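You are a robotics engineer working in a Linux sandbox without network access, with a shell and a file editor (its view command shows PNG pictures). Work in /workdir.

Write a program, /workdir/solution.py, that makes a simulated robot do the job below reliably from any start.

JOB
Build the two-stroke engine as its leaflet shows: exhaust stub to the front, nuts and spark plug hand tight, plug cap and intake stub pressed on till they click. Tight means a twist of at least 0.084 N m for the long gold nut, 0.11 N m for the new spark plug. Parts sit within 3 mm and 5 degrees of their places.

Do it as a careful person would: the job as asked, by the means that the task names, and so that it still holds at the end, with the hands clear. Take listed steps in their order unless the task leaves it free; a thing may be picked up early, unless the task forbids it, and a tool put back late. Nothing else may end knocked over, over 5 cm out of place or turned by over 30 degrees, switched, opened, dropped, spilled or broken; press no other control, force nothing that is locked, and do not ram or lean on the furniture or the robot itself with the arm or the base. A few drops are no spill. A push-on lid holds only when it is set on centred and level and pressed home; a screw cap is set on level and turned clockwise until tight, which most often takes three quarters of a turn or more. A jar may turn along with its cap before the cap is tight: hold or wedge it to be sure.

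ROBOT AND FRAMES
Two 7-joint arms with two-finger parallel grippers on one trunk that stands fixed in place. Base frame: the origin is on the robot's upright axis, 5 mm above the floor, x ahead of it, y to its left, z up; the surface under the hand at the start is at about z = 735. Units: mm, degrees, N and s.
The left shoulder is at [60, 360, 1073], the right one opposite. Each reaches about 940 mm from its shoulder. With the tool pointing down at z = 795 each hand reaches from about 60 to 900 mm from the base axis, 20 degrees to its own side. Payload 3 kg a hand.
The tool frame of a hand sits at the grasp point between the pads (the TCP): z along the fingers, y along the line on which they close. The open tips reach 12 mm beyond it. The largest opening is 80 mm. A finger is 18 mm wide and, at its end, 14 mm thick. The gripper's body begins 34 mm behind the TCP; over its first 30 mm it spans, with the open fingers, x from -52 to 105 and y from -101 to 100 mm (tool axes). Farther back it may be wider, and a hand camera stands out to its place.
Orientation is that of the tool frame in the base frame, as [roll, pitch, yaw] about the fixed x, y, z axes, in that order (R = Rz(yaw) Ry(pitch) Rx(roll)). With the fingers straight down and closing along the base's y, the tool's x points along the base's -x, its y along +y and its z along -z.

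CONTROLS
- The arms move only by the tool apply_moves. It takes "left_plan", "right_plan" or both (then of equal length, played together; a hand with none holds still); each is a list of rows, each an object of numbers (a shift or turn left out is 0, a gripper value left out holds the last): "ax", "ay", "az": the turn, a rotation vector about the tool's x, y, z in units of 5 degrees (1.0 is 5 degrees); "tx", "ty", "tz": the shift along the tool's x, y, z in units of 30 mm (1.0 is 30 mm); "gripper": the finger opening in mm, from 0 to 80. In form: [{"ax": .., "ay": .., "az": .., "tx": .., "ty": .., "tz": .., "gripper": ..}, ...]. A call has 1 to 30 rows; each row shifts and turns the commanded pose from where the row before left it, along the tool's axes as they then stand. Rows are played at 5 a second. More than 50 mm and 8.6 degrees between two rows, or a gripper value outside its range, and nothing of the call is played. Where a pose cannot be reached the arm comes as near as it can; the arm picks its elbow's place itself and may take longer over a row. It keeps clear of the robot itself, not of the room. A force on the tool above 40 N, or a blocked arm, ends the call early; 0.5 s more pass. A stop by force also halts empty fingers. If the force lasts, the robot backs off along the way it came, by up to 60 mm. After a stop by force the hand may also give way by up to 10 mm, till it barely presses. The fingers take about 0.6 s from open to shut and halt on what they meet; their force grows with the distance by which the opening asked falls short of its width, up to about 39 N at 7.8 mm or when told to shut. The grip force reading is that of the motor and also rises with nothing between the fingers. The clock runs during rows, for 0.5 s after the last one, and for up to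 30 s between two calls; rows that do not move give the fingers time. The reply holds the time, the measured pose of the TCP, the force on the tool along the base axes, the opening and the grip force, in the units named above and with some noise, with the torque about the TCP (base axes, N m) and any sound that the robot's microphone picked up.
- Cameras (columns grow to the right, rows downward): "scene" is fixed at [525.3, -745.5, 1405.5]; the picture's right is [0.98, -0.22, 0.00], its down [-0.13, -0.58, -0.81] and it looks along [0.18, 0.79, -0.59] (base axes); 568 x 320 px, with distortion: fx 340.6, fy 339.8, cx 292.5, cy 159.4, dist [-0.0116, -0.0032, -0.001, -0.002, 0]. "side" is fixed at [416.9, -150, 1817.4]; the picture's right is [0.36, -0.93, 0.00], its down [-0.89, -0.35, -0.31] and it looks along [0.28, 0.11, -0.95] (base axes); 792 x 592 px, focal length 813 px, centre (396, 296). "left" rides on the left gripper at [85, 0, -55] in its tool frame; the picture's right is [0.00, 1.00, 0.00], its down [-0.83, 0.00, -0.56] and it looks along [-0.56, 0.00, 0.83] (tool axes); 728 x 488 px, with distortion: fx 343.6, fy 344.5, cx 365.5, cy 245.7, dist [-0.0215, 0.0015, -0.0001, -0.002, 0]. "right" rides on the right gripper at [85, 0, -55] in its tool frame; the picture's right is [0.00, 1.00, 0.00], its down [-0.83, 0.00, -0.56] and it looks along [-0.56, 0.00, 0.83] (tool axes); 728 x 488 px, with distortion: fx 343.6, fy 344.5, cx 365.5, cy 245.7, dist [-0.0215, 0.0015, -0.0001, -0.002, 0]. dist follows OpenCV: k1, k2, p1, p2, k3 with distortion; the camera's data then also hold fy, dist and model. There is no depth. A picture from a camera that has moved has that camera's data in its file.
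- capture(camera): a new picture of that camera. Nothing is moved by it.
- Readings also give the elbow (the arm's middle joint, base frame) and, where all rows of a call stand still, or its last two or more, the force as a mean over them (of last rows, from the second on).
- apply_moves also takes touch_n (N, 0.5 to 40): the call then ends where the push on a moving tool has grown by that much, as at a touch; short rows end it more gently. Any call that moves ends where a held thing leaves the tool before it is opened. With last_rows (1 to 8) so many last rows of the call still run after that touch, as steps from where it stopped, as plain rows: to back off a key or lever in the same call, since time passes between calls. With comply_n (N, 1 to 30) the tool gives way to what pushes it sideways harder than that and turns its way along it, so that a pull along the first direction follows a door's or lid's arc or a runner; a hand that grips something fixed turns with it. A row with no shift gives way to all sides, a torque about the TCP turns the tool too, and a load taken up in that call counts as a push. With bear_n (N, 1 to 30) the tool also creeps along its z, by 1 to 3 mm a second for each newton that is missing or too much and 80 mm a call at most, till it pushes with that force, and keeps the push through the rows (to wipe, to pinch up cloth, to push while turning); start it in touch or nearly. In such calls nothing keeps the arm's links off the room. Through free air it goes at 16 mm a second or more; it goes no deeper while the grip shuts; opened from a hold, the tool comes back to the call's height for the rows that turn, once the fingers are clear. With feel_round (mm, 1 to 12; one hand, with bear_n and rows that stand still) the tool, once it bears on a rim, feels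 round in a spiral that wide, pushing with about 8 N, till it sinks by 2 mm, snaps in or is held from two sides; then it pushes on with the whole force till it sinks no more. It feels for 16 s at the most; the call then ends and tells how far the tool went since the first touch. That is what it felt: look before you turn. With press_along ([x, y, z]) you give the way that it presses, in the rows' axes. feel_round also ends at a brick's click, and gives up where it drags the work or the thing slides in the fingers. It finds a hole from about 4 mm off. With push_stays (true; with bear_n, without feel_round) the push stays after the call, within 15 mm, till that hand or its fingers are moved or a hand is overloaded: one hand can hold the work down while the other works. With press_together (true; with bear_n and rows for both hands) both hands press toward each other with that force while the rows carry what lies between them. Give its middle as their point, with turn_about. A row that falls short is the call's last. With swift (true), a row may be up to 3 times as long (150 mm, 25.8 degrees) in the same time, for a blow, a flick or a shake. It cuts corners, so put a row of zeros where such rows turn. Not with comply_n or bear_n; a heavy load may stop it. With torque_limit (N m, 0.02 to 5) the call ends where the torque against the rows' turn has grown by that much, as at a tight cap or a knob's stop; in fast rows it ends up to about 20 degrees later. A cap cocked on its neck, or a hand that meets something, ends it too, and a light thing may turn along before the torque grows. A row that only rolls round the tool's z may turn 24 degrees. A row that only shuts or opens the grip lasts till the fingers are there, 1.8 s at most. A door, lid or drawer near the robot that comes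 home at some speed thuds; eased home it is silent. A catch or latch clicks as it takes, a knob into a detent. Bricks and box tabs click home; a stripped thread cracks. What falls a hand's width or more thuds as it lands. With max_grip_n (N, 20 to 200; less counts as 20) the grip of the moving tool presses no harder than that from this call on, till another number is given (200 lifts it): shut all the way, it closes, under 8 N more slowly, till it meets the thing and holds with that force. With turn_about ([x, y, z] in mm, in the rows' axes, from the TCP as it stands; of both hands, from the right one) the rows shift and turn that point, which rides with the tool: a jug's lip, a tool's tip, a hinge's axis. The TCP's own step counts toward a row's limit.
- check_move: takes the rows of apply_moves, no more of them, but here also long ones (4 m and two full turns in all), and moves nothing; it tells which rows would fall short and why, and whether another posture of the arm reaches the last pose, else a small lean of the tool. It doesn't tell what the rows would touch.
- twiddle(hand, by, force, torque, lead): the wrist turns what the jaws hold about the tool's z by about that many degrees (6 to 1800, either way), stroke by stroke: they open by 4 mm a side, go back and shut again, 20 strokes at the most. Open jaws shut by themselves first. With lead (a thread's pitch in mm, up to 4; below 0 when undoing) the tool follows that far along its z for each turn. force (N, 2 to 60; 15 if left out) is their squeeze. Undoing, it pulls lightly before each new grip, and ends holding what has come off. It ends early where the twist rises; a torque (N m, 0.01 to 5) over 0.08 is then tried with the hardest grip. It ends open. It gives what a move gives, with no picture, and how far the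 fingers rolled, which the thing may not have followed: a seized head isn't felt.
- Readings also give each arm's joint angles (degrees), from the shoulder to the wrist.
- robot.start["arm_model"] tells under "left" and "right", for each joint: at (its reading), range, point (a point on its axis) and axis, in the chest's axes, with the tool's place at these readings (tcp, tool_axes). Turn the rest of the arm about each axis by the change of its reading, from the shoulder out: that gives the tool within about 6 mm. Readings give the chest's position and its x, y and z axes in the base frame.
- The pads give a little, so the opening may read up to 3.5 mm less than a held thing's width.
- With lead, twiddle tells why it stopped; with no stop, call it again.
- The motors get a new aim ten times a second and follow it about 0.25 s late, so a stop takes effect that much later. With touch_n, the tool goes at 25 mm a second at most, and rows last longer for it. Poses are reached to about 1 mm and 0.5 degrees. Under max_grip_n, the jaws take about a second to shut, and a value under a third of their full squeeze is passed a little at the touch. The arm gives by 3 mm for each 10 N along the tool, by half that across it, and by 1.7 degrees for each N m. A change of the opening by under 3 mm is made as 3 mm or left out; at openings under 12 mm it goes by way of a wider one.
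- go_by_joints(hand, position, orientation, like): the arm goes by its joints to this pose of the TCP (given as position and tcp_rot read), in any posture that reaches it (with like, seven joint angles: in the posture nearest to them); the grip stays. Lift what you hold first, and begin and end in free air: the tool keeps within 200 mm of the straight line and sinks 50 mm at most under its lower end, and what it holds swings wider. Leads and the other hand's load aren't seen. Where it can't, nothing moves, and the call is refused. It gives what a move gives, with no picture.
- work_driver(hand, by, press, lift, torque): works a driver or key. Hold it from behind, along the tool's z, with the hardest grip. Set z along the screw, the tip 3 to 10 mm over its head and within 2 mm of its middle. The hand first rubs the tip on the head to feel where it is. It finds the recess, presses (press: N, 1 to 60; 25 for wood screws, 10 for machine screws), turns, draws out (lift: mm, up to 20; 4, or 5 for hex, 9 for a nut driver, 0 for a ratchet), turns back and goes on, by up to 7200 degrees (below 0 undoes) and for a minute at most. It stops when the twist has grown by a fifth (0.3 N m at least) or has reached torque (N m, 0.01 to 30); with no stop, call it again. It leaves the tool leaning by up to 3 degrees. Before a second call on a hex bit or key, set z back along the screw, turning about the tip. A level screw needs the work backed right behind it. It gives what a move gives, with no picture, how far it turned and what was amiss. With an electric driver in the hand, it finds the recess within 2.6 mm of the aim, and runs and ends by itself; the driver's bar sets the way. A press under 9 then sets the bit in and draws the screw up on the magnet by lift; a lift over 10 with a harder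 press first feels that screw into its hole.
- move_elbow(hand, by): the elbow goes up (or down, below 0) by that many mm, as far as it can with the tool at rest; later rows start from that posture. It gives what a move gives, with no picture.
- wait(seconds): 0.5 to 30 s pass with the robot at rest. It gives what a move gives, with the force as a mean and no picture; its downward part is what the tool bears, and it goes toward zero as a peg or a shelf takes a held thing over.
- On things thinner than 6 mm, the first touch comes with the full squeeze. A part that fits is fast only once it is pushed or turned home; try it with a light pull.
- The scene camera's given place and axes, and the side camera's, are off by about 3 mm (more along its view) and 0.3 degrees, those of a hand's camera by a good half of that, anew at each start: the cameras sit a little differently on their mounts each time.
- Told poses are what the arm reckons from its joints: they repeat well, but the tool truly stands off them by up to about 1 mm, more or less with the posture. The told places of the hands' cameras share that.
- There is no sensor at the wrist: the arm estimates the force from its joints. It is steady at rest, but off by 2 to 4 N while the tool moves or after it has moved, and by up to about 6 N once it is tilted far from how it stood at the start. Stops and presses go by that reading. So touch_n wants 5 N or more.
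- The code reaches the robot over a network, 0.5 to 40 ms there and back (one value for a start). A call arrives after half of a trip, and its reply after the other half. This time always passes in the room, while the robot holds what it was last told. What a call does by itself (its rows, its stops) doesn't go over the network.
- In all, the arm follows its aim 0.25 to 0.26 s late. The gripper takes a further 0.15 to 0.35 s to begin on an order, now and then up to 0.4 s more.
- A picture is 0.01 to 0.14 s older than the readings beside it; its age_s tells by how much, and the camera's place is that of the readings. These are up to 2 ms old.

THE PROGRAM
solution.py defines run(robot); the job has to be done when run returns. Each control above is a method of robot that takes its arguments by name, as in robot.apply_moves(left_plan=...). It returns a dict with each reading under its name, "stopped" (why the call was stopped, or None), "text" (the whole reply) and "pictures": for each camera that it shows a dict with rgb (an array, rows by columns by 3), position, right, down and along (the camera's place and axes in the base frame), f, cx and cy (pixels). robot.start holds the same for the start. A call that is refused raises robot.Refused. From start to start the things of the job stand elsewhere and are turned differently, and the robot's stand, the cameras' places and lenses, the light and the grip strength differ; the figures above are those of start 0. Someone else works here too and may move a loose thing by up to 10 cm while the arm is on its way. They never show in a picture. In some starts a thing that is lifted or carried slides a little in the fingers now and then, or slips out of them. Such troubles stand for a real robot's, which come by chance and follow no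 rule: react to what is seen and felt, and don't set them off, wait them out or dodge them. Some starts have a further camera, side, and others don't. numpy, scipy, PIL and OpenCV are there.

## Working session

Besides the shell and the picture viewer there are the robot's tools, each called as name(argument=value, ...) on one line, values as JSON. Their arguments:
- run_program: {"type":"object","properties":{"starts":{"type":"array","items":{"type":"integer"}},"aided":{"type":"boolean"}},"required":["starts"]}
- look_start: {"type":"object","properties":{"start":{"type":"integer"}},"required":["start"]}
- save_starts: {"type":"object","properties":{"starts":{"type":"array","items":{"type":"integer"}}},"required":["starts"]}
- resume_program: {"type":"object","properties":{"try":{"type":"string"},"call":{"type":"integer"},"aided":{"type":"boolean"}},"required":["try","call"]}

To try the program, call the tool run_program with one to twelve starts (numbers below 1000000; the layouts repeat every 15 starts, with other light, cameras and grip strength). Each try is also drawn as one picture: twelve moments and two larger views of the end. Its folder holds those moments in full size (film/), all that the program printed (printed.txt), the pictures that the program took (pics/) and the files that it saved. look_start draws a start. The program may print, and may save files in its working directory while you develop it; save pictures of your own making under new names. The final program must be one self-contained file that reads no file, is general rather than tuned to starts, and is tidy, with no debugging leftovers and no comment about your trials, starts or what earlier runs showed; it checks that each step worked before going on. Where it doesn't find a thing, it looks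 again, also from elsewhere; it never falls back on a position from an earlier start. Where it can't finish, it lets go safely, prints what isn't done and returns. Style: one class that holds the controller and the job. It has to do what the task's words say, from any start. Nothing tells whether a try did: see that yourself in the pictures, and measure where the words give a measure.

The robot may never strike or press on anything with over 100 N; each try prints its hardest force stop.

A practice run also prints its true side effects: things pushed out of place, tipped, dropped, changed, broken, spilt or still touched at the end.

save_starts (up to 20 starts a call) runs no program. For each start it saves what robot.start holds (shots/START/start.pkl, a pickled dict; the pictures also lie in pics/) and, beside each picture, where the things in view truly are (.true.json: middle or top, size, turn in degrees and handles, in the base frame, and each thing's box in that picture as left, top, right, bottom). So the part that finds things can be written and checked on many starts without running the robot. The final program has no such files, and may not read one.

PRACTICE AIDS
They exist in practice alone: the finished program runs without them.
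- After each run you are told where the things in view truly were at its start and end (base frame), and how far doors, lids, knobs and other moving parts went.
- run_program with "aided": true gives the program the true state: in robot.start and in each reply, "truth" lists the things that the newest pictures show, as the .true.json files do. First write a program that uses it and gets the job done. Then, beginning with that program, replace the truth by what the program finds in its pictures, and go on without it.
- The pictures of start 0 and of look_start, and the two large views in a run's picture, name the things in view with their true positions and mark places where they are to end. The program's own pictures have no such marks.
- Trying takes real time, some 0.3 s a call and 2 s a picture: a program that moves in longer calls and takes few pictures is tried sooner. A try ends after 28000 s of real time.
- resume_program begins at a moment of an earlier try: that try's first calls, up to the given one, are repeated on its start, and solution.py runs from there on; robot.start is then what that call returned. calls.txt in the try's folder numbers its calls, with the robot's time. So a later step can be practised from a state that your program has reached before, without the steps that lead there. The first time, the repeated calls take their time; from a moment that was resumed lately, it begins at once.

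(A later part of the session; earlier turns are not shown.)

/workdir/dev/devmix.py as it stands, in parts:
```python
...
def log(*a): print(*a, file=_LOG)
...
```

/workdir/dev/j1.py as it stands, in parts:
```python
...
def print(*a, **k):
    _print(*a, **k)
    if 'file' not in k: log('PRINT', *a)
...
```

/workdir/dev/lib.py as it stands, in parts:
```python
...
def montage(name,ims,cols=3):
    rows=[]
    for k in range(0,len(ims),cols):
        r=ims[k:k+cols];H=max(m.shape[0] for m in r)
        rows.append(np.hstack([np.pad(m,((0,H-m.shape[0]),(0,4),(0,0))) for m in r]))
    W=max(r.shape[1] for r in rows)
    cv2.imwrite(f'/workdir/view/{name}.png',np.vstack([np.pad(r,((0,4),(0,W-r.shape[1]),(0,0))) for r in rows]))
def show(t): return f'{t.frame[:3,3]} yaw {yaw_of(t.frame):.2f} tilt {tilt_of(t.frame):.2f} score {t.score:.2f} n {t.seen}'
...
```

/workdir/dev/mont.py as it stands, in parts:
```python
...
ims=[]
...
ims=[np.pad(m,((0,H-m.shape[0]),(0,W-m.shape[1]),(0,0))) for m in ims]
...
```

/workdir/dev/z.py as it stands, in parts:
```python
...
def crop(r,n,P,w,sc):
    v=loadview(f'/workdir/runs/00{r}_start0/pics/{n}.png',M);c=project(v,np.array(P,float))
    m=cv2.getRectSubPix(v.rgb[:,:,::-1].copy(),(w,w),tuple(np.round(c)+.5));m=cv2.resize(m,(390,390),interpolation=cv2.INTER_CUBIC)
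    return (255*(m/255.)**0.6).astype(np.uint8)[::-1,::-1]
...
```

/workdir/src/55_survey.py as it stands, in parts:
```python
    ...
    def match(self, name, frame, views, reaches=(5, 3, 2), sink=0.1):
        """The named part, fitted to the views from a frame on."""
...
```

run_program(starts=[4,6,8,9,13,14], aided=true)

```text
start 4: the program ran to its end; ended at 1953 s after 827 calls; force stops 6, the hardest at 50 N; side effects: none; picture: runs/016_start4/film.png
truly, at the start (base frame, mm): green base gasket middle [737.0, 361.0, 751.0], turned -92.0 degrees; copper head gasket middle [847.0, 357.0, 751.0], turned -92.0 degrees; finned cylinder barrel middle [441.0, 60.0, 766.0], turned -67.0 degrees; small finned head middle [751.0, 224.0, 748.0], turned 167.0 degrees; hollow dowel middle [598.0, -367.0, 742.0], turned -87.0 degrees; hollow dowel middle [778.0, -396.0, 742.0], turned 44.0 degrees; thick black washer middle [645.0, -150.0, 759.0], turned -106.0 degrees; thick black washer middle [631.0, -198.0, 759.0], turned -106.0 degrees; thick black washer middle [617.0, -246.0, 759.0], turned -106.0 degrees; thick black washer middle [604.0, -294.0, 759.0], turned -106.0 degrees; reed valve middle [781.0, -26.0, 751.0], turned 92.0 degrees; long gold nut middle [595.0, -135.0, 758.0], turned -106.0 degrees; long gold nut middle [581.0, -184.0, 758.0], turned -106.0 degrees; long gold nut middle [567.0, -232.0, 758.0], turned -106.0 degrees; long gold nut middle [554.0, -280.0, 758.0], turned -106.0 degrees; new spark plug middle [675.0, -262.0, 774.0], turned -106.0 degrees
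truly, at the end (base frame, mm): green base gasket middle [665.0, 52.0, 827.0], turned -100.0 degrees; copper head gasket middle [666.0, 52.0, 891.0], turned -101.0 degrees; finned cylinder barrel middle [657.0, 54.0, 859.0], turned -100.0 degrees; small finned head middle [666.0, 52.0, 904.0], turned -101.0 degrees; hollow dowel middle [688.0, 20.0, 829.0], turned -61.0 degrees; hollow dowel middle [643.0, 85.0, 829.0], turned 148.0 degrees; thick black washer middle [698.0, 74.0, 919.0], turned -132.0 degrees; thick black washer middle [634.0, 30.0, 919.0], turned -60.0 degrees; thick black washer middle [688.0, 20.0, 919.0], turned -101.0 degrees; thick black washer middle [644.0, 85.0, 919.0], turned -71.0 degrees; reed valve middle [781.0, -26.0, 751.0], turned 92.0 degrees; long gold nut middle [699.0, 74.0, 929.0], turned -83.0 degrees; long gold nut middle [633.0, 30.0, 929.0], turned -115.0 degrees; long gold nut middle [688.0, 19.0, 929.0], turned -137.0 degrees; long gold nut middle [644.0, 85.0, 929.0], turned -120.0 degrees; new spark plug middle [666.0, 52.0, 938.0], turned -27.0 degrees
The spark plug: it did not get tight.
The spark plug: it slipped out of the fingers.
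The spark plug: it could not be found.
The spark plug: it could not be found.
The spark plug: it could not be found.
The spark plug: it could not be found.
Traceback (most recent call last):
  File "solution.py", line 1417, in run
    try: s.build()
         ~~~~~~~^^
  File "solution.py", line 1347, in build
    self.persist(self.install, name)
    ~~~~~~~~~~~~^^^^^^^^^^^^^^^^^^^^
  File "solution.py", line 1408, in _persist
    return EngineBuilder.persist(s, step, n)
           ~~~~~~~~~~~~~~~~~~~~~^^^^^^^^^^^^
  File "solution.py", line 1354, in persist
    return step(name)
  File "solution.py", line 1332, in install
    self.search(name)
    ~~~~~~~~~~~^^^^^^
  File "solution.py", line 1019, in search
    raise Setback("it could not be found")
<run_path>.Setback: it could not be found

fitted 14 1953.2

start 6: the program ran to its end; ended at 764 s after 507 calls; force stops 2, the hardest at 40 N; side effects: none; picture: runs/016_start6/film.png
truly, at the start (base frame, mm): green base gasket middle [598.0, 447.0, 761.0], turned -81.0 degrees; copper head gasket middle [707.0, 464.0, 761.0], turned -81.0 degrees; finned cylinder barrel middle [753.0, 184.0, 776.0], turned 115.0 degrees; small finned head middle [614.0, 320.0, 758.0], turned -66.0 degrees; hollow dowel middle [636.0, -287.0, 752.0], turned 61.0 degrees; hollow dowel middle [524.0, 100.0, 752.0], turned 124.0 degrees; thick black washer middle [590.0, -43.0, 769.0], turned -85.0 degrees; thick black washer middle [594.0, -93.0, 769.0], turned -85.0 degrees; thick black washer middle [598.0, -143.0, 769.0], turned -85.0 degrees; thick black washer middle [602.0, -193.0, 769.0], turned -85.0 degrees; reed valve middle [821.0, -122.0, 761.0], turned -126.0 degrees; long gold nut middle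 [538.0, -47.0, 768.0], turned -85.0 degrees; long gold nut middle [542.0, -97.0, 768.0], turned -85.0 degrees; long gold nut middle [546.0, -147.0, 768.0], turned -85.0 degrees; long gold nut middle [551.0, -197.0, 768.0], turned -85.0 degrees; new spark plug middle [658.0, -138.0, 784.0], turned -85.0 degrees
truly, at the end (base frame, mm): green base gasket middle [628.0, 147.0, 837.0], turned -80.0 degrees; copper head gasket middle [628.0, 147.0, 901.0], turned -80.0 degrees; finned cylinder barrel middle [619.0, 146.0, 869.0], turned -80.0 degrees; small finned head middle [629.0, 147.0, 915.0], turned -81.0 degrees; hollow dowel middle [596.0, 169.0, 839.0], turned 102.0 degrees; hollow dowel middle [661.0, 124.0, 840.0], turned 105.0 degrees; thick black washer middle [651.0, 180.0, 929.0], turned -47.0 degrees; thick black washer middle [606.0, 115.0, 929.0], turned -58.0 degrees; thick black washer middle [598.0, -143.0, 769.0], turned -85.0 degrees; thick black washer middle [602.0, -193.0, 769.0], turned -85.0 degrees; reed valve middle [821.0, -122.0, 761.0], turned -126.0 degrees; long gold nut middle [538.0, -47.0, 768.0], turned -85.0 degrees; long gold nut middle [542.0, -97.0, 768.0], turned -85.0 degrees; long gold nut middle [546.0, -147.0, 768.0], turned -85.0 degrees; long gold nut middle [551.0, -197.0, 768.0], turned -85.0 degrees; new spark plug middle [658.0, -138.0, 784.0], turned -85.0 degrees
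The washer: it does not sit right.
The washer: the fingers did not close on it.
The washer: it could not be found.
The washer: it could not be found.
The washer: it could not be found.
The washer: it could not be found.
Traceback (most recent call last):
  File "solution.py", line 1417, in run
    try: s.build()
         ~~~~~~~^^
  File "solution.py", line 1347, in build
    self.persist(self.install, name)
    ~~~~~~~~~~~~^^^^^^^^^^^^^^^^^^^^
  File "solution.py", line 1408, in _persist
    return EngineBuilder.persist(s, step, n)
           ~~~~~~~~~~~~~~~~~~~~~^^^^^^^^^^^^
  File "solution.py", line 1354, in persist
    return step(name)
  File "solution.py", line 1332, in install
    self.search(name)
    ~~~~~~~~~~~^^^^^^
  File "solution.py", line 1019, in search
    raise Setback("it could not be found")
<run_path>.Setback: it could not be found

fitted 7 763.7

start 8: the program ran to its end; ended at 184 s after 109 calls; force stops 0; side effects: none; picture: runs/016_start8/film.png
truly, at the start (base frame, mm): green base gasket middle [520.0, 569.0, 764.0], turned -69.0 degrees; copper head gasket middle [623.0, 609.0, 764.0], turned -69.0 degrees; finned cylinder barrel middle [482.0, 413.0, 779.0], turned -5.0 degrees; small finned head middle [635.0, 455.0, 761.0], turned -86.0 degrees; hollow dowel middle [829.0, 212.0, 755.0], turned -89.0 degrees; hollow dowel middle [504.0, 241.0, 755.0], turned 112.0 degrees; thick black washer middle [680.0, 78.0, 772.0], turned -73.0 degrees; thick black washer middle [694.0, 30.0, 772.0], turned -73.0 degrees; thick black washer middle [709.0, -18.0, 772.0], turned -73.0 degrees; thick black washer middle [724.0, -65.0, 772.0], turned -73.0 degrees; reed valve middle [538.0, -4.0, 764.0], turned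 -79.0 degrees; long gold nut middle [630.0, 63.0, 771.0], turned -73.0 degrees; long gold nut middle [645.0, 15.0, 771.0], turned -73.0 degrees; long gold nut middle [659.0, -33.0, 771.0], turned -73.0 degrees; long gold nut middle [674.0, -81.0, 771.0], turned -73.0 degrees; new spark plug middle [766.0, 0.0, 787.0], turned -73.0 degrees
truly, at the end (base frame, mm): green base gasket middle [520.0, 569.0, 764.0], turned -69.0 degrees; copper head gasket middle [623.0, 609.0, 764.0], turned -69.0 degrees; finned cylinder barrel middle [482.0, 413.0, 779.0], turned -5.0 degrees; small finned head middle [635.0, 455.0, 761.0], turned -86.0 degrees; hollow dowel middle [610.0, 288.0, 842.0], turned -143.0 degrees; hollow dowel middle [676.0, 247.0, 843.0], turned -69.0 degrees; thick black washer middle [680.0, 78.0, 772.0], turned -73.0 degrees; thick black washer middle [694.0, 30.0, 772.0], turned -73.0 degrees; thick black washer middle [709.0, -18.0, 772.0], turned -73.0 degrees; thick black washer middle [724.0, -65.0, 772.0], turned -73.0 degrees; reed valve middle [538.0, -4.0, 764.0], turned -79.0 degrees; long gold nut middle [630.0, 63.0, 771.0], turned -73.0 degrees; long gold nut middle [645.0, 15.0, 771.0], turned -73.0 degrees; long gold nut middle [659.0, -33.0, 771.0], turned -73.0 degrees; long gold nut middle [674.0, -81.0, 771.0], turned -73.0 degrees; new spark plug middle [766.0, 0.0, 787.0], turned -73.0 degrees
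The dowel: it was no longer at its place.
The dowel: it does not sit right.
The dowel: no hand can get at it.
The dowel: no hand can get at it.
The dowel: no hand can get at it.
The dowel: no hand can get at it.
Traceback (most recent call last):
  File "solution.py", line 1417, in run
    try: s.build()
         ~~~~~~~^^
  File "solution.py", line 1347, in build
    self.persist(self.install, name)
    ~~~~~~~~~~~~^^^^^^^^^^^^^^^^^^^^
  File "solution.py", line 1408, in _persist
    return EngineBuilder.persist(s, step, n)
           ~~~~~~~~~~~~~~~~~~~~~^^^^^^^^^^^^
  File "solution.py", line 1354, in persist
    return step(name)
  File "solution.py", line 1334, in install
    if self.bring(name, self.seat_of(name)):
       ~~~~~~~~~~^^^^^^^^^^^^^^^^^^^^^^^^^^
  File "solution.py", line 1265, in bring
    raise Setback("no hand can get at it")
<run_path>.Setback: no hand can get at it

fitted 1 183.9

start 9: the program ran to its end; ended at 1312 s after 651 calls; force stops 0; side effects: none; picture: runs/016_start9/film.png
truly, at the start (base frame, mm): green base gasket middle [598.0, 283.0, 766.0], turned -71.0 degrees; copper head gasket middle [702.0, 318.0, 766.0], turned -71.0 degrees; finned cylinder barrel middle [784.0, 69.0, 780.0], turned -136.0 degrees; small finned head middle [521.0, 125.0, 762.0], turned 34.0 degrees; hollow dowel middle [534.0, -112.0, 757.0], turned 146.0 degrees; hollow dowel middle [541.0, -141.0, 757.0], turned 152.0 degrees; thick black washer middle [672.0, -192.0, 774.0], turned -81.0 degrees; thick black washer middle [680.0, -241.0, 774.0], turned -81.0 degrees; thick black washer middle [688.0, -290.0, 774.0], turned -81.0 degrees; thick black washer middle [697.0, -339.0, 774.0], turned -81.0 degrees;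 reed valve middle [556.0, -57.0, 766.0], turned 71.0 degrees; long gold nut middle [621.0, -200.0, 772.0], turned -80.0 degrees; long gold nut middle [629.0, -249.0, 772.0], turned -81.0 degrees; long gold nut middle [637.0, -299.0, 772.0], turned -81.0 degrees; long gold nut middle [645.0, -348.0, 772.0], turned -81.0 degrees; new spark plug middle [747.0, -280.0, 789.0], turned -81.0 degrees
truly, at the end (base frame, mm): green base gasket middle [669.0, -2.0, 842.0], turned -88.0 degrees; finned cylinder barrel middle [659.0, -3.0, 874.0], turned -88.0 degrees; small finned head middle [669.0, -2.0, 919.0], turned 92.0 degrees; hollow dowel middle [640.0, 25.0, 845.0], turned 152.0 degrees; hollow dowel middle [698.0, -30.0, 844.0], turned 154.0 degrees; thick black washer middle [697.0, 27.0, 934.0], turned -73.0 degrees; thick black washer middle [592.0, -52.0, 751.0], turned 85.0 degrees; thick black washer middle [698.0, -29.0, 934.0], turned -58.0 degrees; thick black washer middle [641.0, 24.0, 934.0], turned -43.0 degrees; reed valve middle [540.0, -49.0, 760.0], turned 73.0 degrees; long gold nut middle [697.0, 27.0, 944.0], turned -69.0 degrees; long gold nut middle [642.0, -31.0, 942.0], turned -42.0 degrees; long gold nut middle [637.0, -299.0, 772.0], turned -81.0 degrees; long gold nut middle [645.0, -348.0, 772.0], turned -81.0 degrees; new spark plug middle [747.0, -280.0, 789.0], turned -81.0 degrees; red plug cap middle [809.0, -318.0, 786.0], turned -81.0 degrees
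The long gold nut: it did not get tight.
The long gold nut: it slipped out of the fingers.
The long gold nut: it could not be found.
The long gold nut: it could not be found.
The long gold nut: it could not be found.
The long gold nut: it could not be found.
Traceback (most recent call last):
  File "solution.py", line 1417, in run
    try: s.build()
         ~~~~~~~^^
  File "solution.py", line 1347, in build
    self.persist(self.install, name)
    ~~~~~~~~~~~~^^^^^^^^^^^^^^^^^^^^
  File "solution.py", line 1408, in _persist
    return EngineBuilder.persist(s, step, n)
           ~~~~~~~~~~~~~~~~~~~~~^^^^^^^^^^^^
  File "solution.py", line 1354, in persist
    return step(name)
  File "solution.py", line 1332, in install
    self.search(name)
    ~~~~~~~~~~~^^^^^^
  File "solution.py", line 1019, in search
    raise Setback("it could not be found")
<run_path>.Setback: it could not be found

fitted 11 1312.2

start 13: the program ran to its end; ended at 2211 s after 1257 calls; force stops 24, the hardest at 66 N; side effects: none; picture: runs/016_start13/film.png
truly, at the start (base frame, mm): green base gasket middle [811.0, 339.0, 765.0], turned -107.0 degrees; copper head gasket middle [916.0, 306.0, 765.0], turned -107.0 degrees; finned cylinder barrel middle [513.0, 217.0, 779.0], turned -71.0 degrees; small finned head middle [701.0, 199.0, 761.0], turned 124.0 degrees; hollow dowel middle [490.0, -173.0, 756.0], turned 31.0 degrees; hollow dowel middle [750.0, -409.0, 756.0], turned 25.0 degrees; thick black washer middle [636.0, -174.0, 773.0], turned -100.0 degrees; thick black washer middle [627.0, -223.0, 773.0], turned -100.0 degrees; thick black washer middle [618.0, -272.0, 773.0], turned -100.0 degrees; thick black washer middle [609.0, -322.0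, 773.0], turned -100.0 degrees; reed valve middle [840.0, -346.0, 765.0], turned 108.0 degrees; long gold nut middle [585.0, -164.0, 771.0], turned -100.0 degrees; long gold nut middle [576.0, -214.0, 771.0], turned -100.0 degrees; long gold nut middle [567.0, -263.0, 771.0], turned -100.0 degrees; long gold nut middle [558.0, -312.0, 771.0], turned -100.0 degrees; new spark plug middle [677.0, -283.0, 788.0], turned -100.0 degrees
truly, at the end (base frame, mm): green base gasket middle [662.0, 27.0, 841.0], turned -101.0 degrees; copper head gasket middle [662.0, 26.0, 904.0], turned -100.0 degrees; finned cylinder barrel middle [653.0, 28.0, 873.0], turned -101.0 degrees; small finned head middle [662.0, 26.0, 918.0], turned 80.0 degrees; hollow dowel middle [639.0, 60.0, 843.0], turned 86.0 degrees; thick black washer middle [695.0, 49.0, 933.0], turned -101.0 degrees; thick black washer middle [629.0, 4.0, 933.0], turned -67.0 degrees; thick black washer middle [685.0, -6.0, 933.0], turned -85.0 degrees; thick black washer middle [640.0, 60.0, 933.0], turned -70.0 degrees; reed valve middle [840.0, -346.0, 765.0], turned 108.0 degrees; long gold nut middle [694.0, 50.0, 943.0], turned -79.0 degrees; long gold nut middle [629.0, 4.0, 943.0], turned -111.0 degrees; long gold nut middle [684.0, -6.0, 943.0], turned -132.0 degrees; long gold nut middle [639.0, 60.0, 943.0], turned -56.0 degrees; new spark plug middle [662.0, 26.0, 952.0], turned -64.0 degrees; red plug cap middle [525.0, 150.0, 759.0], turned -117.0 degrees
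The plug cap: it could not be brought to its seat.
The plug cap: it could not be brought to its seat.
The plug cap: it was no longer at its place.
The plug cap: no hand can get at it.
The plug cap: no hand can get at it.
The plug cap: no hand can get at it.
Traceback (most recent call last):
  File "solution.py", line 1417, in run
    try: s.build()
         ~~~~~~~^^
  File "solution.py", line 1347, in build
    self.persist(self.install, name)
    ~~~~~~~~~~~~^^^^^^^^^^^^^^^^^^^^
  File "solution.py", line 1408, in _persist
    return EngineBuilder.persist(s, step, n)
           ~~~~~~~~~~~~~~~~~~~~~^^^^^^^^^^^^
  File "solution.py", line 1354, in persist
    return step(name)
  File "solution.py", line 1334, in install
    if self.bring(name, self.seat_of(name)):
       ~~~~~~~~~~^^^^^^^^^^^^^^^^^^^^^^^^^^
  File "solution.py", line 1265, in bring
    raise Setback("no hand can get at it")
<run_path>.Setback: no hand can get at it

fitted 15 2211.0

start 14: the program ran to its end; ended at 154 s after 70 calls; force stops 0; side effects: none; picture: runs/016_start14/film.png
truly, at the start (base frame, mm): green base gasket middle [579.0, 506.0, 759.0], turned -81.0 degrees; copper head gasket middle [688.0, 524.0, 759.0], turned -81.0 degrees; finned cylinder barrel middle [397.0, 303.0, 773.0], turned 134.0 degrees; small finned head middle [669.0, 387.0, 755.0], turned -167.0 degrees; hollow dowel middle [533.0, -100.0, 750.0], turned -158.0 degrees; hollow dowel middle [568.0, 37.0, 747.0], turned 113.0 degrees; thick black washer middle [657.0, -30.0, 767.0], turned -90.0 degrees; thick black washer middle [657.0, -80.0, 767.0], turned -90.0 degrees; thick black washer middle [657.0, -130.0, 767.0], turned -90.0 degrees; thick black washer middle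 [657.0, -180.0, 767.0], turned -90.0 degrees; reed valve middle [501.0, 121.0, 759.0], turned 81.0 degrees; long gold nut middle [605.0, -30.0, 765.0], turned -90.0 degrees; long gold nut middle [605.0, -80.0, 765.0], turned -90.0 degrees; long gold nut middle [605.0, -130.0, 765.0], turned -90.0 degrees; long gold nut middle [605.0, -180.0, 765.0], turned -90.0 degrees; new spark plug middle [717.0, -130.0, 781.0], turned -90.0 degrees
truly, at the end (base frame, mm): green base gasket middle [579.0, 506.0, 759.0], turned -81.0 degrees; copper head gasket middle [688.0, 524.0, 759.0], turned -81.0 degrees; finned cylinder barrel middle [397.0, 303.0, 773.0], turned 134.0 degrees; small finned head middle [669.0, 387.0, 755.0], turned -167.0 degrees; hollow dowel middle [649.0, 148.0, 838.0], turned 140.0 degrees; hollow dowel middle [568.0, 37.0, 747.0], turned 113.0 degrees; thick black washer middle [657.0, -30.0, 767.0], turned -90.0 degrees; thick black washer middle [657.0, -80.0, 767.0], turned -90.0 degrees; thick black washer middle [657.0, -130.0, 767.0], turned -90.0 degrees; thick black washer middle [657.0, -180.0, 767.0], turned -90.0 degrees; reed valve middle [501.0, 121.0, 759.0], turned 81.0 degrees; long gold nut middle [605.0, -30.0, 765.0], turned -90.0 degrees; long gold nut middle [605.0, -80.0, 765.0], turned -90.0 degrees; long gold nut middle [605.0, -130.0, 765.0], turned -90.0 degrees; long gold nut middle [605.0, -180.0, 765.0], turned -90.0 degrees; new spark plug middle [717.0, -130.0, 781.0], turned -90.0 degrees
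The dowel: it does not sit right.
The dowel: no hand can get at it.
The dowel: no hand can get at it.
The dowel: no hand can get at it.
The dowel: no hand can get at it.
The dowel: no hand can get at it.
Traceback (most recent call last):
  File "solution.py", line 1417, in run
    try: s.build()
         ~~~~~~~^^
  File "solution.py", line 1347, in build
    self.persist(self.install, name)
    ~~~~~~~~~~~~^^^^^^^^^^^^^^^^^^^^
  File "solution.py", line 1408, in _persist
    return EngineBuilder.persist(s, step, n)
           ~~~~~~~~~~~~~~~~~~~~~^^^^^^^^^^^^
  File "solution.py", line 1354, in persist
    return step(name)
  File "solution.py", line 1334, in install
    if self.bring(name, self.seat_of(name)):
       ~~~~~~~~~~^^^^^^^^^^^^^^^^^^^^^^^^^^
  File "solution.py", line 1265, in bring
    raise Setback("no hand can get at it")
<run_path>.Setback: no hand can get at it

fitted 0 153.6
```

```bash
cd /workdir; cat > dev/lg.sh <<'E'
#!/bin/bash
# lg.sh RUN START from to : log between checkpoints
sed -n "/CHECKPOINT $3/,/CHECKPOINT ${4:-zzz}/p" /workdir/runs/$1_start$2/log.txt | grep -v "^Mon\|^Tue\|max_grip_n" | sed -E "s/, 'press_along': \[[^]]*\]//; s/ +/ /g; s/\[ /[/g; s/ \]/]/g; s/apply_moves //; s/; the commanded pose is now the measured one//; s/stopped in row/row/; s/ \((left|right) hand\)//; s/'//g" | cut -c1-${W:-210}
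E
chmod +x dev/lg.sh; grep -h "^Mon" runs/016_start13/log.txt | sed -n '1p;$p'; for i in 4 6 8 9 13 14; do echo S$i; grep " guide" runs/016_start$i/log.txt | awk '{printf "%s:%s ", $4, $NF} END {print ""}'; done; grep -h "force" runs/016_start{4,6}/log.txt | cut -c1-250 | head; W=170 dev/lg.sh 016 13 "dowel 1" "head" | grep -v follow
```

```text
Mon Jan  4 02:29:40 2027
Mon Jan  4 03:03:21 2027
S4
0.4:0.68/70 1.8:0.57/67 -1.2:0.84/212 0.0:0.79/496 -0.3:0.89/286 -0.9:0.91/537 -0.1:0.74/95 -0.1:0.67/96 1.2:0.74/95 1.0:0.66/96 -0.4:0.91/152 -0.8:0.89/148 -6.7:0.95/150 -6.7:0.93/152 -6.5:0.92/150 0.4:0.80/158 0.4:0.85/149 -6.1:0.88/149 -0.1:0.90/150 -0.7:0.92/152 -6.5:0.93/149 -0.2:0.94/154 0.3:0.99/150 -6.9:0.95/140 -1.7:0.71/227 -1.6:0.78/227 -7.4:0.78/185 -6.7:0.80/186 -6.9:0.81/186 -6.8:0.84/185 -6.6:0.84/186 
S6
-0.1:0.30/36 0.7:0.64/140 1.7:0.79/73 -1.0:0.81/213 -0.0:0.76/506 0.0:0.86/287 -0.8:0.88/522 -0.9:0.81/95 4.7:0.65/99 
S8
0.8:0.86/69 3.2:0.78/76 
S9
0.8:0.64/70 2.4:0.75/73 -1.3:0.82/202 -0.1:0.82/545 0.0:0.86/287 -0.8:0.88/523 -0.1:0.77/95 -2.8:0.72/85 -0.9:0.73/95 -0.1:0.79/97 -0.9:0.81/154 -1.3:0.90/150 -6.3:0.88/154 -5.8:0.86/150 -6.9:0.89/148 0.1:0.86/149 -0.1:0.86/150 -8.8:0.93/152 -8.3:0.86/152 -8.5:0.88/150 -8.3:0.90/154 -8.2:0.90/152 
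S13
2.5:0.70/74 1.1:0.58/63 -0.9:0.78/211 -0.1:0.81/504 -0.3:0.88/283 -0.9:0.91/532 -0.5:0.77/95 -1.7:0.73/95 -1.1:0.83/95 0.3:0.85/96 -0.7:0.89/150 -0.6:0.90/150 -5.8:0.94/150 -5.7:0.91/149 -6.6:0.85/170 0.0:0.83/158 0.0:0.81/150 -6.3:0.91/154 -0.5:0.86/157 -0.9:0.89/150 -7.2:0.91/168 -0.7:0.92/150 -0.9:0.93/148 -5.1:0.92/158 -5.8:0.96/170 -6.2:0.91/168 -1.9:0.78/227 -1.8:0.80/227 -7.6:0.81/186 
S14
3.0:0.72/74 
  #595 apply_moves left {} p[667.0, 52.0, 953.9] F[3.6, -0.4, -0.7] gap 11.1/38.0 stopped in row 4 (left hand): the force on the tool passed its limit at 50 N (the readings are from after the stop); the commanded pose is now the measured one
  #597 apply_moves left {} p[666.9, 52.0, 954.0] F[3.0, -1.8, -1.9] gap 11.1/37.7 stopped in row 1 (left hand): the force on the tool passed its limit at 43 N (the readings are from after the stop); the commanded pose is now the measured one
  #599 apply_moves left {} p[666.8, 52.1, 954.1] F[3.3, -1.0, -1.8] gap 11.1/38.2 stopped in row 1 (left hand): the force on the tool passed its limit at 46 N (the readings are from after the stop); the commanded pose is now the measured one
  #601 apply_moves left {} p[666.7, 52.1, 954.2] F[8.1, -2.2, -5.4] gap 11.1/38.6 stopped in row 1 (left hand): the force on the tool passed its limit at 46 N (the readings are from after the stop); the commanded pose is now the measured one
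  #603 apply_moves left {} p[666.6, 52.1, 954.2] F[4.7, -0.9, -1.7] gap 11.1/37.9 stopped in row 1 (left hand): the force on the tool passed its limit at 47 N (the readings are from after the stop); the commanded pose is now the measured one
  #605 apply_moves left {} p[665.5, 52.9, 963.6] F[-5.4, 4.6, 13.4] gap 9.9/37.9 stopped in row 3 (left hand): the force on the tool passed its limit at 49 N (the readings are from after the stop); the commanded pose is now the measured one
  #62 apply_moves left {'bear_n': 9, 'press_along': [0.06801529066524817, 0.010447534384138743, 0.9976295751735782], 'feel_round': 3} p[661.7, 123.2, 906.7] F[1.0, 0.7, 0.7] gap 9.9/41.7 the left tool went since the first touch: [3.5, -1.5, -49.2] | 
  #124 apply_moves left {'touch_n': 6} p[628.0, 147.7, 853.7] F[0.1, 0.1, 0.4] gap 62.9/19.6 stopped in row 23 (left hand): the force on the tool passed its limit at 40 N (the readings are from after the stop); the commanded pose is now the measured 
CHECKPOINT dowel 1 call 34 clock 85.3
PLAN dowel 1 left 3.2 tilt 0 grip 0 yaw 120 0.1s
 hold #47 [2.24 0.08 -16.95] r[-0.02 -0.61 -0.25] 0.85/56 LOOSE 10.1
 hold #51 [2.33 0.19 -16.93] r[-0.02 -0.72 -0.27] 0.80/58 firm 10.1
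 centre [-0.01 -0.19 -0.27] r[-0.02 -0.12 0.24]
 hold #57 [2.35 0.17 -16.93] r[-0.02 -0.78 -0.29] 0.79/57 firm 10.1
 line_up ([27.73 29.11 86.9] r[0. -0. 90.08], drop 60.1)
 #58 left {touch_n: 6} p[683.6, -6.3, 959.6] F[0.4, 0.3, 0.0] gap 10.1/30.4 row 6: TOUCH
 #59 left {bear_n: 9, feel_round: 3} p[686.0, -6.1, 911.3] F[0.1, -0.1, 0.7] gap 10.1/30.0 the left tool went since the first touch: [2.4, -0.1, -48.3] | row 5: it sank a
 lower 58.9 [2.97 0.18 58.94] r[0.18 -0.37 0.32]
 guide #63 h 2.5 [28.18 27.67 89.95] r[-0.73 0.01 0.] 0.70/74
CHECKPOINT dowel 2 call 63 clock 125.1
PLAN dowel 2 right 3.4 tilt 0 grip 0 yaw -120 0.1s
 hold #77 [2.79 0.46 -17.68] r[0.95 1.42 0.22] 0.74/59 LOOSE 9.8
 hold #81 [2.8 0.47 -17.68] r[0.95 1.38 0.19] 0.74/59 firm 9.8
 centre [0.2 -0.07 -0.03] r[0.25 -0.11 0.15]
 hold #84 [1.85 0.36 -16.71] r[0.12 -0.45 1.69] 0.76/57 LOOSE 9.8
 centre [0.17 -0.13 -0.36] r[0.13 0.15 0.15]
 hold #87 [1.82 0.36 -16.72] r[0.12 -0.44 1.7] 0.74/58 firm 9.8
 line_up ([-27.96 -28.39 87.31] r[-0. 0. -149.98], drop 59.3)
 #88 right {touch_n: 6} p[639.9, 57.8, 960.6] F[0.5, -1.8, 1.2] gap 9.8/30.1 row 5: TOUCH
 #89 right {bear_n: 9, feel_round: 3} p[639.6, 59.3, 910.4] F[-1.1, -1.7, 3.0] gap 9.5/29.7 the right tool went since the first touch: [0.2, 0.1, 0.0] | row 5: it sank an
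 lower 57.8 [1.46 -0.67 57.84] r[-0.07 0.17 -0.04]
 guide #93 h 1.1 [-27.41 -29.04 88.61] r[-3.7 -1.28 -0.] 0.58/63
CHECKPOINT green call 93 clock 167.7
PLAN green left 1.9 tilt 12 grip 12 yaw 163 0.0s
 hold #104 [0.41 0.17 -9.22] r[-6.89 10.24 -88.01] 0.65/291 LOOSE 63.1
 hold #108 [0.39 0.13 -9.2] r[-6.88 10.4 -88.03] 0.63/290 LOOSE 63.1
 centre [-0.08 0.13 0.37] r[0.22 0.02 -0.13]
 hold #113 [0.4 0.17 -9.2] r[-6.83 10.36 -88.01] 0.61/291 LOOSE 63.1
 line_up ([0.13 0.99 92.07] r[0. -0. -0.02], drop 69.1)
 lower 68.7 [0.01 -0.05 68.67] r[0.28 0.02 -0.11]
 guide #119 h -0.9 [0.06 0.95 91.14] r[0.59 -0.23 0.01] 0.78/211
CHECKPOINT barrel call 119 clock 201.3
PLAN barrel left 1.9 tilt 0 grip 0 yaw -161 0.1s
 hold #131 [0.59 -31.5 -62.39] r[0.19 0.11 -89.43] 0.76/518 LOOSE 26.2
 hold #134 [0.63 -31.62 -62.4] r[0.17 -0. -89.38] 0.76/518 LOOSE 26.2
 centre [-0.01 -0.18 -0.38] r[-0.09 0.1 -0.1]
 hold #138 [0.67 -31.65 -62.41] r[0.17 -0.04 -89.39] 0.78/518 LOOSE 26.2
 line_up ([-0.07 -0.48 94.25] r[-0. -0. 0.01], drop 0.2)
 #140 left {touch_n: 6} p[666.9, 58.1, 913.3] F[0.0, -1.2, -5.0] gap 26.2/29.5 row 24: TOUCH
 #141 left {bear_n: 9, feel_round: 3} p[668.2, 58.1, 903.9] F[-0.2, -0.6, -4.4] gap 26.2/29.6 the left tool went since the first touch: [1.0, -0.3, -9.1] | row 5: it sank
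 lower -0.9 [0.19 1.34 -0.95] r[0.03 -0.52 -0.41]
 guide #145 h -0.1 [0.32 0.74 93.85] r[-0.03 -0.29 -0.65] 0.81/504
CHECKPOINT copper call 145 clock 242.1
PLAN copper left 5.3 tilt 24 grip 24 yaw 163 0.0s
 hold #158 [-0.74 0.13 -9.46] r[-18.48 19.04 -88.51] 0.90/264 LOOSE 63.1
 hold #162 [-0.8 0.1 -9.52] r[-18.51 19.05 -88.52] 0.88/264 LOOSE 63.1
 centre [0.38 -0.59 -0.22] r[0.06 -0.32 -0.15]
 hold #171 [-0.77 0.09 -9.54] r[-18.56 19.03 -88.59] 0.83/264 LOOSE 63.1
 line_up ([0.01 1.05 155.68] r[-0. -0. 0.07], drop 9.6)
 lower 10.0 [0.64 -0.31 9.97] r[0.04 -0.35 -0.13]
 guide #177 h -0.3 [1.13 0.56 155.24] r[0.08 -0.02 0.] 0.88/283
CHECKPOINT head call 177 clock 274.7
```

```bash
cd /workdir && W=230 dev/lg.sh 016 9 "washer 2" "washer 3"; W=230 dev/lg.sh 016 4 plug | grep -v "follow\|centre" | head -32;  W=260 dev/lg.sh 016 13 cap | grep -v "follow\|centre" | head -22
```

```text
CHECKPOINT washer 2 call 230 clock 308.8
PLAN washer 2 right 0.4 tilt 0 grip 0 yaw -156 0.0s
 follow [680.59 -240.63 772.55] yaw 24.41 tilt 0.00 score 0.91 n 111
 follow [680.52 -240.58 772.71] yaw 24.41 tilt 0.00 score 0.90 n 216
 follow [680.35 -240.74 773.05] yaw 24.41 tilt 0.00 score 0.87 n 318
 hold #242 [11.1 0.52 -18.25] r[0.42 -10.8 -1.45] 0.66/78 LOOSE 15.1
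 hold #246 [11.26 0.76 -18.12] r[0.42 -10.89 -1.49] 0.51/82 firm 15.1
 centre [0.19 -0.59 0.07] r[-0.21 -0.1 -0.2]
 hold #257 [12.59 0.11 -19.35] r[1.11 -10.07 -3.3] 0.57/83 LOOSE 15.1
 centre [-0.27 0.09 0.03] r[-0.36 -0.01 -0.04]
 hold #266 [12.49 0.2 -19.43] r[1.11 -10.02 -3.29] 0.58/82 firm 15.1
 line_up ([26.94 -27.02 182.94] r[0. -0. 120.], drop 0.0)
 #268 right {touch_n: 6} p[635.5, -35.8, 955.0] F[-1.3, 1.2, -0.1] gap 14.8/40.7 row 3: TOUCH
 lower 1.0 [-0.61 -0.4 0.96] r[-0.37 0.03 -0.03]
 #269 right {} p[635.6, -35.8, 954.9] F[-1.4, 1.1, 0.0] gap 24.9/0.1 heard: thud
 guide #272 h -2.8 [27.68 -27.81 180.74] r[-0.96 1.01 0.] 0.72/85
CHECKPOINT washer 3 call 272 clock 346.8
CHECKPOINT plug call 531 clock 1313.3
PLAN plug right 0.1 tilt 0 grip 0 yaw -165 0.0s
 hold #542 [0.31 0.05 -47.53] r[0.06 -0.29 0.32] 0.63/149 firm 11.1
 hold #546 [0.34 0.03 -47.53] r[0.06 -0.3 0.3] 0.58/149 firm 11.1
 hold #554 [0.25 0.04 -47.53] r[0.05 -0.28 0.28] 0.62/149 firm 11.1
 line_up ([-1.16 0.82 176.82] r[0.05 -0.04 149.85], drop 0.0)
 #555 right {touch_n: 6} p[666.4, 53.1, 957.9] F[2.7, 1.6, 0.5] gap 11.1/38.6 row 6: TOUCH
 lower -1.2 [-0.01 -0.04 -1.21] r[-0.03 -0.23 0.08]
 guide #559 h -1.7 [0.15 -0.28 175.33] r[-2.62 -2.62 25.51] 0.71/227
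PLAN plug left 0.0 tilt 0 grip 0 yaw 165 0.0s
 guide #563 h -1.6 [-0.32 -1.18 175.49] r[-3.5 1.13 25.11] 0.78/227
 #565 twiddle left {by: 1414.2972598226734, lead: 1.25, torque: 0.14} p[666.4, 52.3, 952.2] F[-0.4, -0.7, 0.6] gap 18.9/0.0 fingers rolled: 1130.0 | strokes: 7
 #566 twiddle left {by: 204.697259822693, lead: 1.25, torque: 0.14} p[666.3, 52.5, 951.8] F[-0.6, -1.1, -0.2] gap 18.9/0.0 fingers rolled: 205.0 | strokes: 3
 #567 twiddle left {by: 60.69725982269301, lead: 1.25, torque: 0.14} p[666.1, 52.4, 951.7] F[-0.9, -0.9, -0.5] gap 18.9/0.0 fingers rolled: 60.0 | strokes: 1
 guide #569 h -7.4 [-0.18 0.14 169.7] r[0.29 0.18 13.92] 0.78/185
PLAN plug left 0.1 tilt 0 grip 0 yaw 153 0.0s
 guide #573 h -6.7 [0.21 0.58 170.41] r[-0.83 0.14 13.36] 0.80/186
 guide #577 h -6.9 [0.04 0.52 170.21] r[-1.2 0.45 13.78] 0.81/186
PLAN plug left 0.0 tilt 0 grip 0 yaw 153 0.0s
 guide #581 h -6.8 [-0.23 0.52 170.29] r[-0.85 0.36 13.98] 0.84/185
 guide #584 h -6.6 [-0.15 0.33 170.5] r[-1.36 0.5 13.93] 0.84/186
PRINT The spark plug: it did not get tight.
PLAN plug left 0.0 tilt 1 grip 0 yaw 153 0.0s
 #595 left {} p[667.0, 52.0, 953.9] F[3.6, -0.4, -0.7] gap 11.1/38.0 row 4: the force on the tool passed its limit at 50 N (the readings are from after the stop)
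 hold #596 [-0.98 -0.19 -46.52] r[0.06 0.14 0.27] 0.76/129 firm 11.1
 #597 left {} p[666.9, 52.0, 954.0] F[3.0, -1.8, -1.9] gap 11.1/37.7 row 1: the force on the tool passed its limit at 43 N (the readings are from after the stop)
 hold #598 [-0.97 -0.18 -46.52] r[0.07 0.12 0.25] 0.70/132 firm 11.1
 #599 left {} p[666.8, 52.1, 954.1] F[3.3, -1.0, -1.8] gap 11.1/38.2 row 1: the force on the tool passed its limit at 46 N (the readings are from after the stop)
 hold #600 [2.15 -0.11 -45.84] r[0.2 -5.42 0.29] 0.80/102 LOOSE 11.1
 #601 left {} p[666.7, 52.1, 954.2] F[8.1, -2.2, -5.4] gap 11.1/38.6 row 1: the force on the tool passed its limit at 46 N (the readings are from after the stop)
 hold #602 [2.19 -0.09 -45.84] r[0.2 -5.43 0.28] 0.83/102 firm 11.1
 #603 left {} p[666.6, 52.1, 954.2] F[4.7, -0.9, -1.7] gap 11.1/37.9 row 1: the force on the tool passed its limit at 47 N (the readings are from after the stop)
CHECKPOINT cap call 511 clock 1381.5
PLAN cap right 0.1 tilt 0 grip 0 yaw -175 0.0s
 hold #523 [-0.62 -0.03 -34.11] r[-0.2 0.16 -0.1] 0.90/88 firm 20.9
 hold #527 [-0.64 -0.02 -34.11] r[-0.2 0.17 -0.1] 0.87/86 firm 20.7
 hold #535 [-0.63 -0.02 -34.12] r[-0.2 0.16 -0.1] 0.82/86 firm 20.7
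 line_up ([-0.64 0.25 205.43] r[-0.43 0.55 141.52], drop 0.0)
 #537 right {touch_n: 6} p[662.4, 27.5, 989.9] F[2.4, -2.5, 2.1] gap 20.7/30.3 row 7: TOUCH
 #538 right {bear_n: 9, feel_round: 3} p[661.9, 25.8, 989.8] F[0.6, -2.1, 2.8] gap 20.7/30.1 the right tool went since the first touch: [-0.5, -1.8, 0.1] | row 5: it sank and bears again, or is held from two sides
 lower 1.8 [-1.36 -0.52 1.73] r[0.31 -0.69 -0.23]
 #539 right {bear_n: 30} p[662.3, 27.2, 988.2] F[-4.7, -5.1, 29.4] gap 20.7/30.0 heard: snap
 #540 right {} p[663.1, 27.6, 979.1] F[-2.2, -1.6, -6.6] gap 20.2/29.8 row 9: the force on the tool passed its limit at 42 N (the readings are from after the stop)
 #541 right {} p[663.4, 28.2, 1022.4] F[0.5, -1.5, 0.3] gap 20.0/30.2 heard: pop
 hold #542 [-0.43 0.17 -30.85] r[-0.06 -4.68 -0.32] 0.34/83 LOOSE 20.0
 hold #544 [-0.77 0.13 -30.85] r[-0.06 -4.6 -0.31] 0.35/83 firm 20.0
 hold #553 [-0.9 0.13 -30.84] r[-0.06 -4.53 -0.3] 0.35/83 firm 20.0
 line_up ([-0.74 -0.73 205.36] r[0.21 -0.78 -173.36], drop 0.0)
 lower -1.0 [-0.55 0.16 -1.04] r[-0.1 0.07 0.21]
 #556 right {bear_n: 30} p[661.6, 29.6, 978.3] F[-5.3, -8.4, 27.9] gap 19.9/30.2 heard: snap
 #557 right {} p[661.7, 29.5, 978.4] F[-5.2, -4.6, 6.0] gap 19.9/30.3 row 6: the force on the tool passed its limit at 40 N (the readings are from after the stop)
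 #558 right {} p[662.0, 29.8, 1016.9] F[0.8, -1.0, 1.3] gap 19.6/30.2 heard: pop
 hold #559 [-0.96 0.12 -30.84] r[-0.06 -4.43 -0.29] 0.32/83 firm 19.6
 hold #563 [1.16 0.12 -29.21] r[-0.14 -15.31 -5.36] 0.37/85 LOOSE 19.6
```

```bash
cd /workdir && cat dev/mont.py | head -20; ls runs/016_start9/pics | grep png | sed -n '60,80p' | tr '\n' ' '; cat > dev/crop.py <<'E'
# crop.py NAME box scale cols files...
import sys,cv2,numpy as np,glob
name,box,sc,cols=sys.argv[1],eval(sys.argv[2]),float(sys.argv[3]),int(sys.argv[4]);ims=[]
for a in sys.argv[5:]:
    r,s,n=a.split(':')
    for k in n.split(','):
        f=glob.glob(f'/workdir/runs/{r}_start{s}/pics/{int(k):03d}_*.png')[0];im=cv2.imread(f)
        if box: im=im[box[1]:box[3],box[0]:box[2]]
        im=cv2.resize(im[::-1,::-1],None,fx=sc,fy=sc,interpolation=cv2.INTER_CUBIC if sc>1 else cv2.INTER_AREA);im=(255*(im/255.)**.75).astype(np.uint8);cv2.putText(im,f'{s}:{k}',(3,14),0,.5,(0,255,255),1);ims.append(im)
ims+=[0*ims[0]]*(-len(ims)%cols)
cv2.imwrite(f'/workdir/view/{name}.png',np.vstack([np.hstack(ims[i:i+cols]) for i in range(0,len(ims),cols)]))
E
python3 dev/crop.py c "(305,335,425,445)" 2.5 4 016:9:238,242,246,266
```

```text
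import sys,cv2,numpy as np,os
# usage: mont.py out cols scale rot files...
out,cols,sc,rot=sys.argv[1],int(sys.argv[2]),float(sys.argv[3]),int(sys.argv[4])
ims=[]
for f in sys.argv[5:]:
    crop=None
    if '@' in f: f,c=f.split('@'); crop=[int(v) for v in c.split(',')]
    m=cv2.imread(f)
    if crop: m=m[crop[1]:crop[3],crop[0]:crop[2]]
    if rot: m=m[::-1,::-1]
    m=cv2.resize(m,None,fx=sc,fy=sc,interpolation=cv2.INTER_CUBIC if sc>1 else cv2.INTER_AREA)
    cv2.putText(m,'/'.join(f.split('/')[-3::2]) if 'pics' in f else os.path.basename(f),(4,14),0,0.45,(0,255,255),1)
    ims.append(m)
H=max(m.shape[0] for m in ims);W=max(m.shape[1] for m in ims)
ims=[np.pad(m,((0,H-m.shape[0]),(0,W-m.shape[1]),(0,0))) for m in ims]
while len(ims)%cols: ims.append(ims[0]*0)
cv2.imwrite('/workdir/view/'+out+'.png',np.vstack([np.hstack(ims[k:k+cols]) for k in range(0,len(ims),cols)]))
218_left.png 227_left.png 234_left.png 237_right.png 239_right.png 241_right.png 246_right.png 250_right.png 255_right.png 261_right.png 265_right.png 267_right.png 270_right.png 274_right.png 278_right.png 290_right.png 299_right.png 306_right.png 308_right.png 310_right.png 312_right.png Traceback (most recent call last):
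  File "/workdir/dev/crop.py", line 7, in <module>
    f=glob.glob(f'/workdir/runs/{r}_start{s}/pics/{int(k):03d}_*.png')[0];im=cv2.imread(f)
      ~~~~~~~~~~~~~~~~~~~~~~~~~~~~~~~~~~~~~~~~~~~~~~~~~~~~~~~~~~~~~~~~^^^
IndexError: list index out of range
```

```bash
cd /workdir && for s in 9 13; do ls runs/016_start$s/pics | grep png | head -6 | tr '\n' ' '; grep -m1 capture runs/016_start$s/calls.txt; done; sed -i "s|f=glob.glob(f'/workdir/runs/{r}_start{s}/pics/{int(k):03d}_\*.png')\[0\]|d=f'/workdir/runs/{r}_start{s}/pics/';f=glob.glob(d+f'{int(k)+3+len(glob.glob(d+\"*side.png\")):03d}_*.png')[0]|" dev/crop.py; python3 dev/crop.py c "(305,335,425,445)" 2.5 4 016:9:237,242,246,266
```

```text
000_left.png 000_right.png 000_scene.png 000_side.png 004_left.png 006_left.png 3 9.0 s capture
000_left.png 000_right.png 000_scene.png 000_side.png 004_left.png 007_left.png 3 9.2 s capture
```

View /workdir/view/c.png

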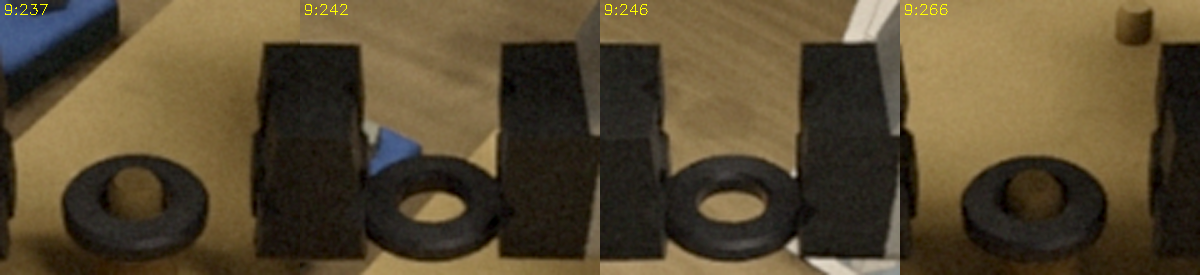

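```bash
cd /workdir && cat > dev/pm.py <<'E'
import glob,os
def picmap(r,s):
    d=f'/workdir/runs/{r}_start{s}/'
    calls=[int(l.split()[0]) for l in open(d+'calls.txt') if 'capture' in l]
    pics=sorted((f for f in glob.glob(d+'pics/*.png') if '/000_' not in f),key=lambda f:int(os.path.basename(f).split('_')[0]))
    return dict(zip(calls[-len(pics):],pics)),len(calls),len(pics)
E
python3 - <<'E'
import re
s=open('/workdir/dev/crop.py').read()
s=re.sub(r"d=f'/workdir/runs.*?\)\[0\];im=","f=picmap(r,s)[0][int(k)];im=",s).replace('import sys,','from pm import *\nimport sys,')
open('/workdir/dev/crop.py','w').write(s)
import sys;sys.path.insert(0,'/workdir/dev')
from pm import *
m=picmap('016',9);print(m[1:],[(k,v[-14:]) for k,v in m[0].items() if 228<k<275])
E
python3 dev/crop.py c "(310,335,430,445)" 2.5 4 016:9:238,242,246,266
```

```text
(214, 214) [(230, '/261_right.png'), (233, '/265_right.png'), (235, '/267_right.png'), (238, '/270_right.png'), (242, '/274_right.png'), (246, '/278_right.png'), (257, '/290_right.png'), (266, '/299_right.png'), (272, '/306_right.png'), (274, '/308_right.png')]
```

View /workdir/view/c.png

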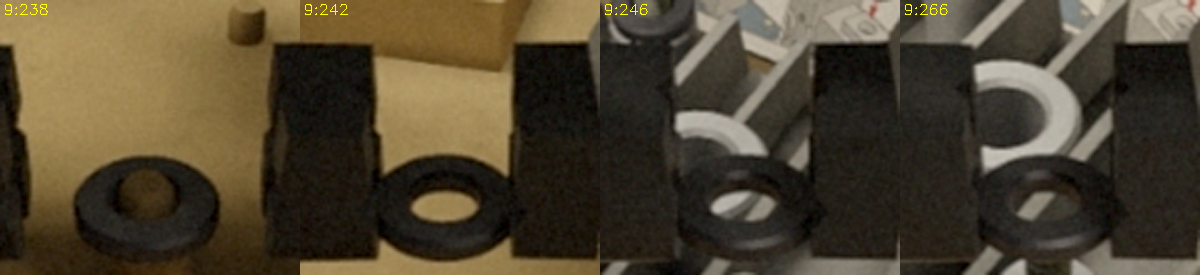

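```bash
cd /workdir && cat > dev/holds.py <<'E'
import re,sys,glob,numpy as np
np.set_printoptions(precision=1,suppress=True)
for f in sorted(glob.glob(f'/workdir/runs/{sys.argv[1]}_start*/log.txt')):
    prev=None
    for l in open(f):
        if l.startswith('PLAN'): n=' '.join(l.split()[1:3]);prev=None;pl=l.split()[-7:-3]
        m=re.match(r' hold #(\d+) \[(.*?)\] r\[(.*?)\] (\S+) (\S+)',l)
        if m:
            v=np.array((m[2]+' '+m[3]).split(),float);big=n[:4] in('gree','copp','barr','head')
            if (big and prev is not None and (abs(v-prev)>[.5,.5,.5,1.5,1.5,1.5]).any()) or (not big and m[5]=='LOOSE' and n[:3] not in sys.argv[2:]):
                print(f.split('start')[1][:-8],n[:8],'#'+m[1],'first' if prev is None else 'd',v if prev is None else v-prev,m[4],' '.join(pl[1::2]))
            prev=v
E
python3 dev/holds.py 016 cap plu | cut -c1-110; grep -h "^held\|^in hand\|^PLAN" runs/006_start0/log.txt | cut -c1-80 | sed -n 8,36p
```

```text
13 dowel 1 #47 first [  2.2   0.1 -16.9  -0.   -0.6  -0.2] 0.85/56 0 0
13 dowel 2 #77 first [  2.8   0.5 -17.7   0.9   1.4   0.2] 0.74/59 0 0
13 dowel 2 #84 d [-0.9 -0.1  1.  -0.8 -1.8  1.5] 0.76/57 0 0
14 dowel 1 #50 first [  1.3  -0.3 -16.6  -0.2   0.2  -0. ] 0.80/58 0 0
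4 dowel 1 #50 first [  2.1  -0.2 -17.4  -0.9   2.5   0. ] 0.77/56 0 0
4 dowel 2 #84 first [  1.9   0.  -17.7   0.3   2.8  -0. ] 0.78/57 0 0
4 dowel 2 #87 d [ 0.4  0.   0.1 -0.3 -3.1  0.8] 0.78/57 0 0
4 head lef #217 d [ 2.3 -0.1 -1.4  4.2 -4.4  0. ] 0.42/497 0 0
4 head lef #220 d [-2.4  0.1 -2.6 -4.2  4.5  0.1] 0.90/486 0 0
4 washer 1 #262 d [ 9.3  1.4 -6.1  3.6 -8.9  3.1] 0.60/75 12 12
4 washer 1 #268 d [-3.6 -0.6  2.3 -2.   5.7  2.6] 0.69/75 12 12
6 dowel 1 #47 first [  1.    0.1 -17.3   0.3   3.9  -0.4] 0.83/56 0 0
6 dowel 2 #85 first [  0.7   0.4 -17.1  -0.2   0.5  -0.1] 0.85/56 0 0
8 dowel 1 #50 d [ 0.3  0.2  0.1  0.2 -2.1  0. ] 0.93/55 12 12
8 dowel 2 #93 first [  3.7  -0.5 -20.9  -0.2 -15.6  -0.1] 0.79/50 17 12
8 dowel 2 #97 d [ 2.   0.2 -2.2  0.1  1.7 -0.2] 0.83/51 17 12
9 dowel 1 #45 first [  2.3   0.2 -17.5  -0.4   0.3  -0.4] 0.83/59 0 0
9 dowel 2 #77 first [  1.5   0.3 -16.7   0.2  -0.8  -0.1] 0.76/58 0 0
9 washer 2 #242 first [ 11.1   0.5 -18.2   0.4 -10.8  -1.4] 0.66/78 0 0
9 washer 2 #257 d [ 1.3 -0.7 -1.2  0.7  0.8 -1.8] 0.57/83 0 0
```

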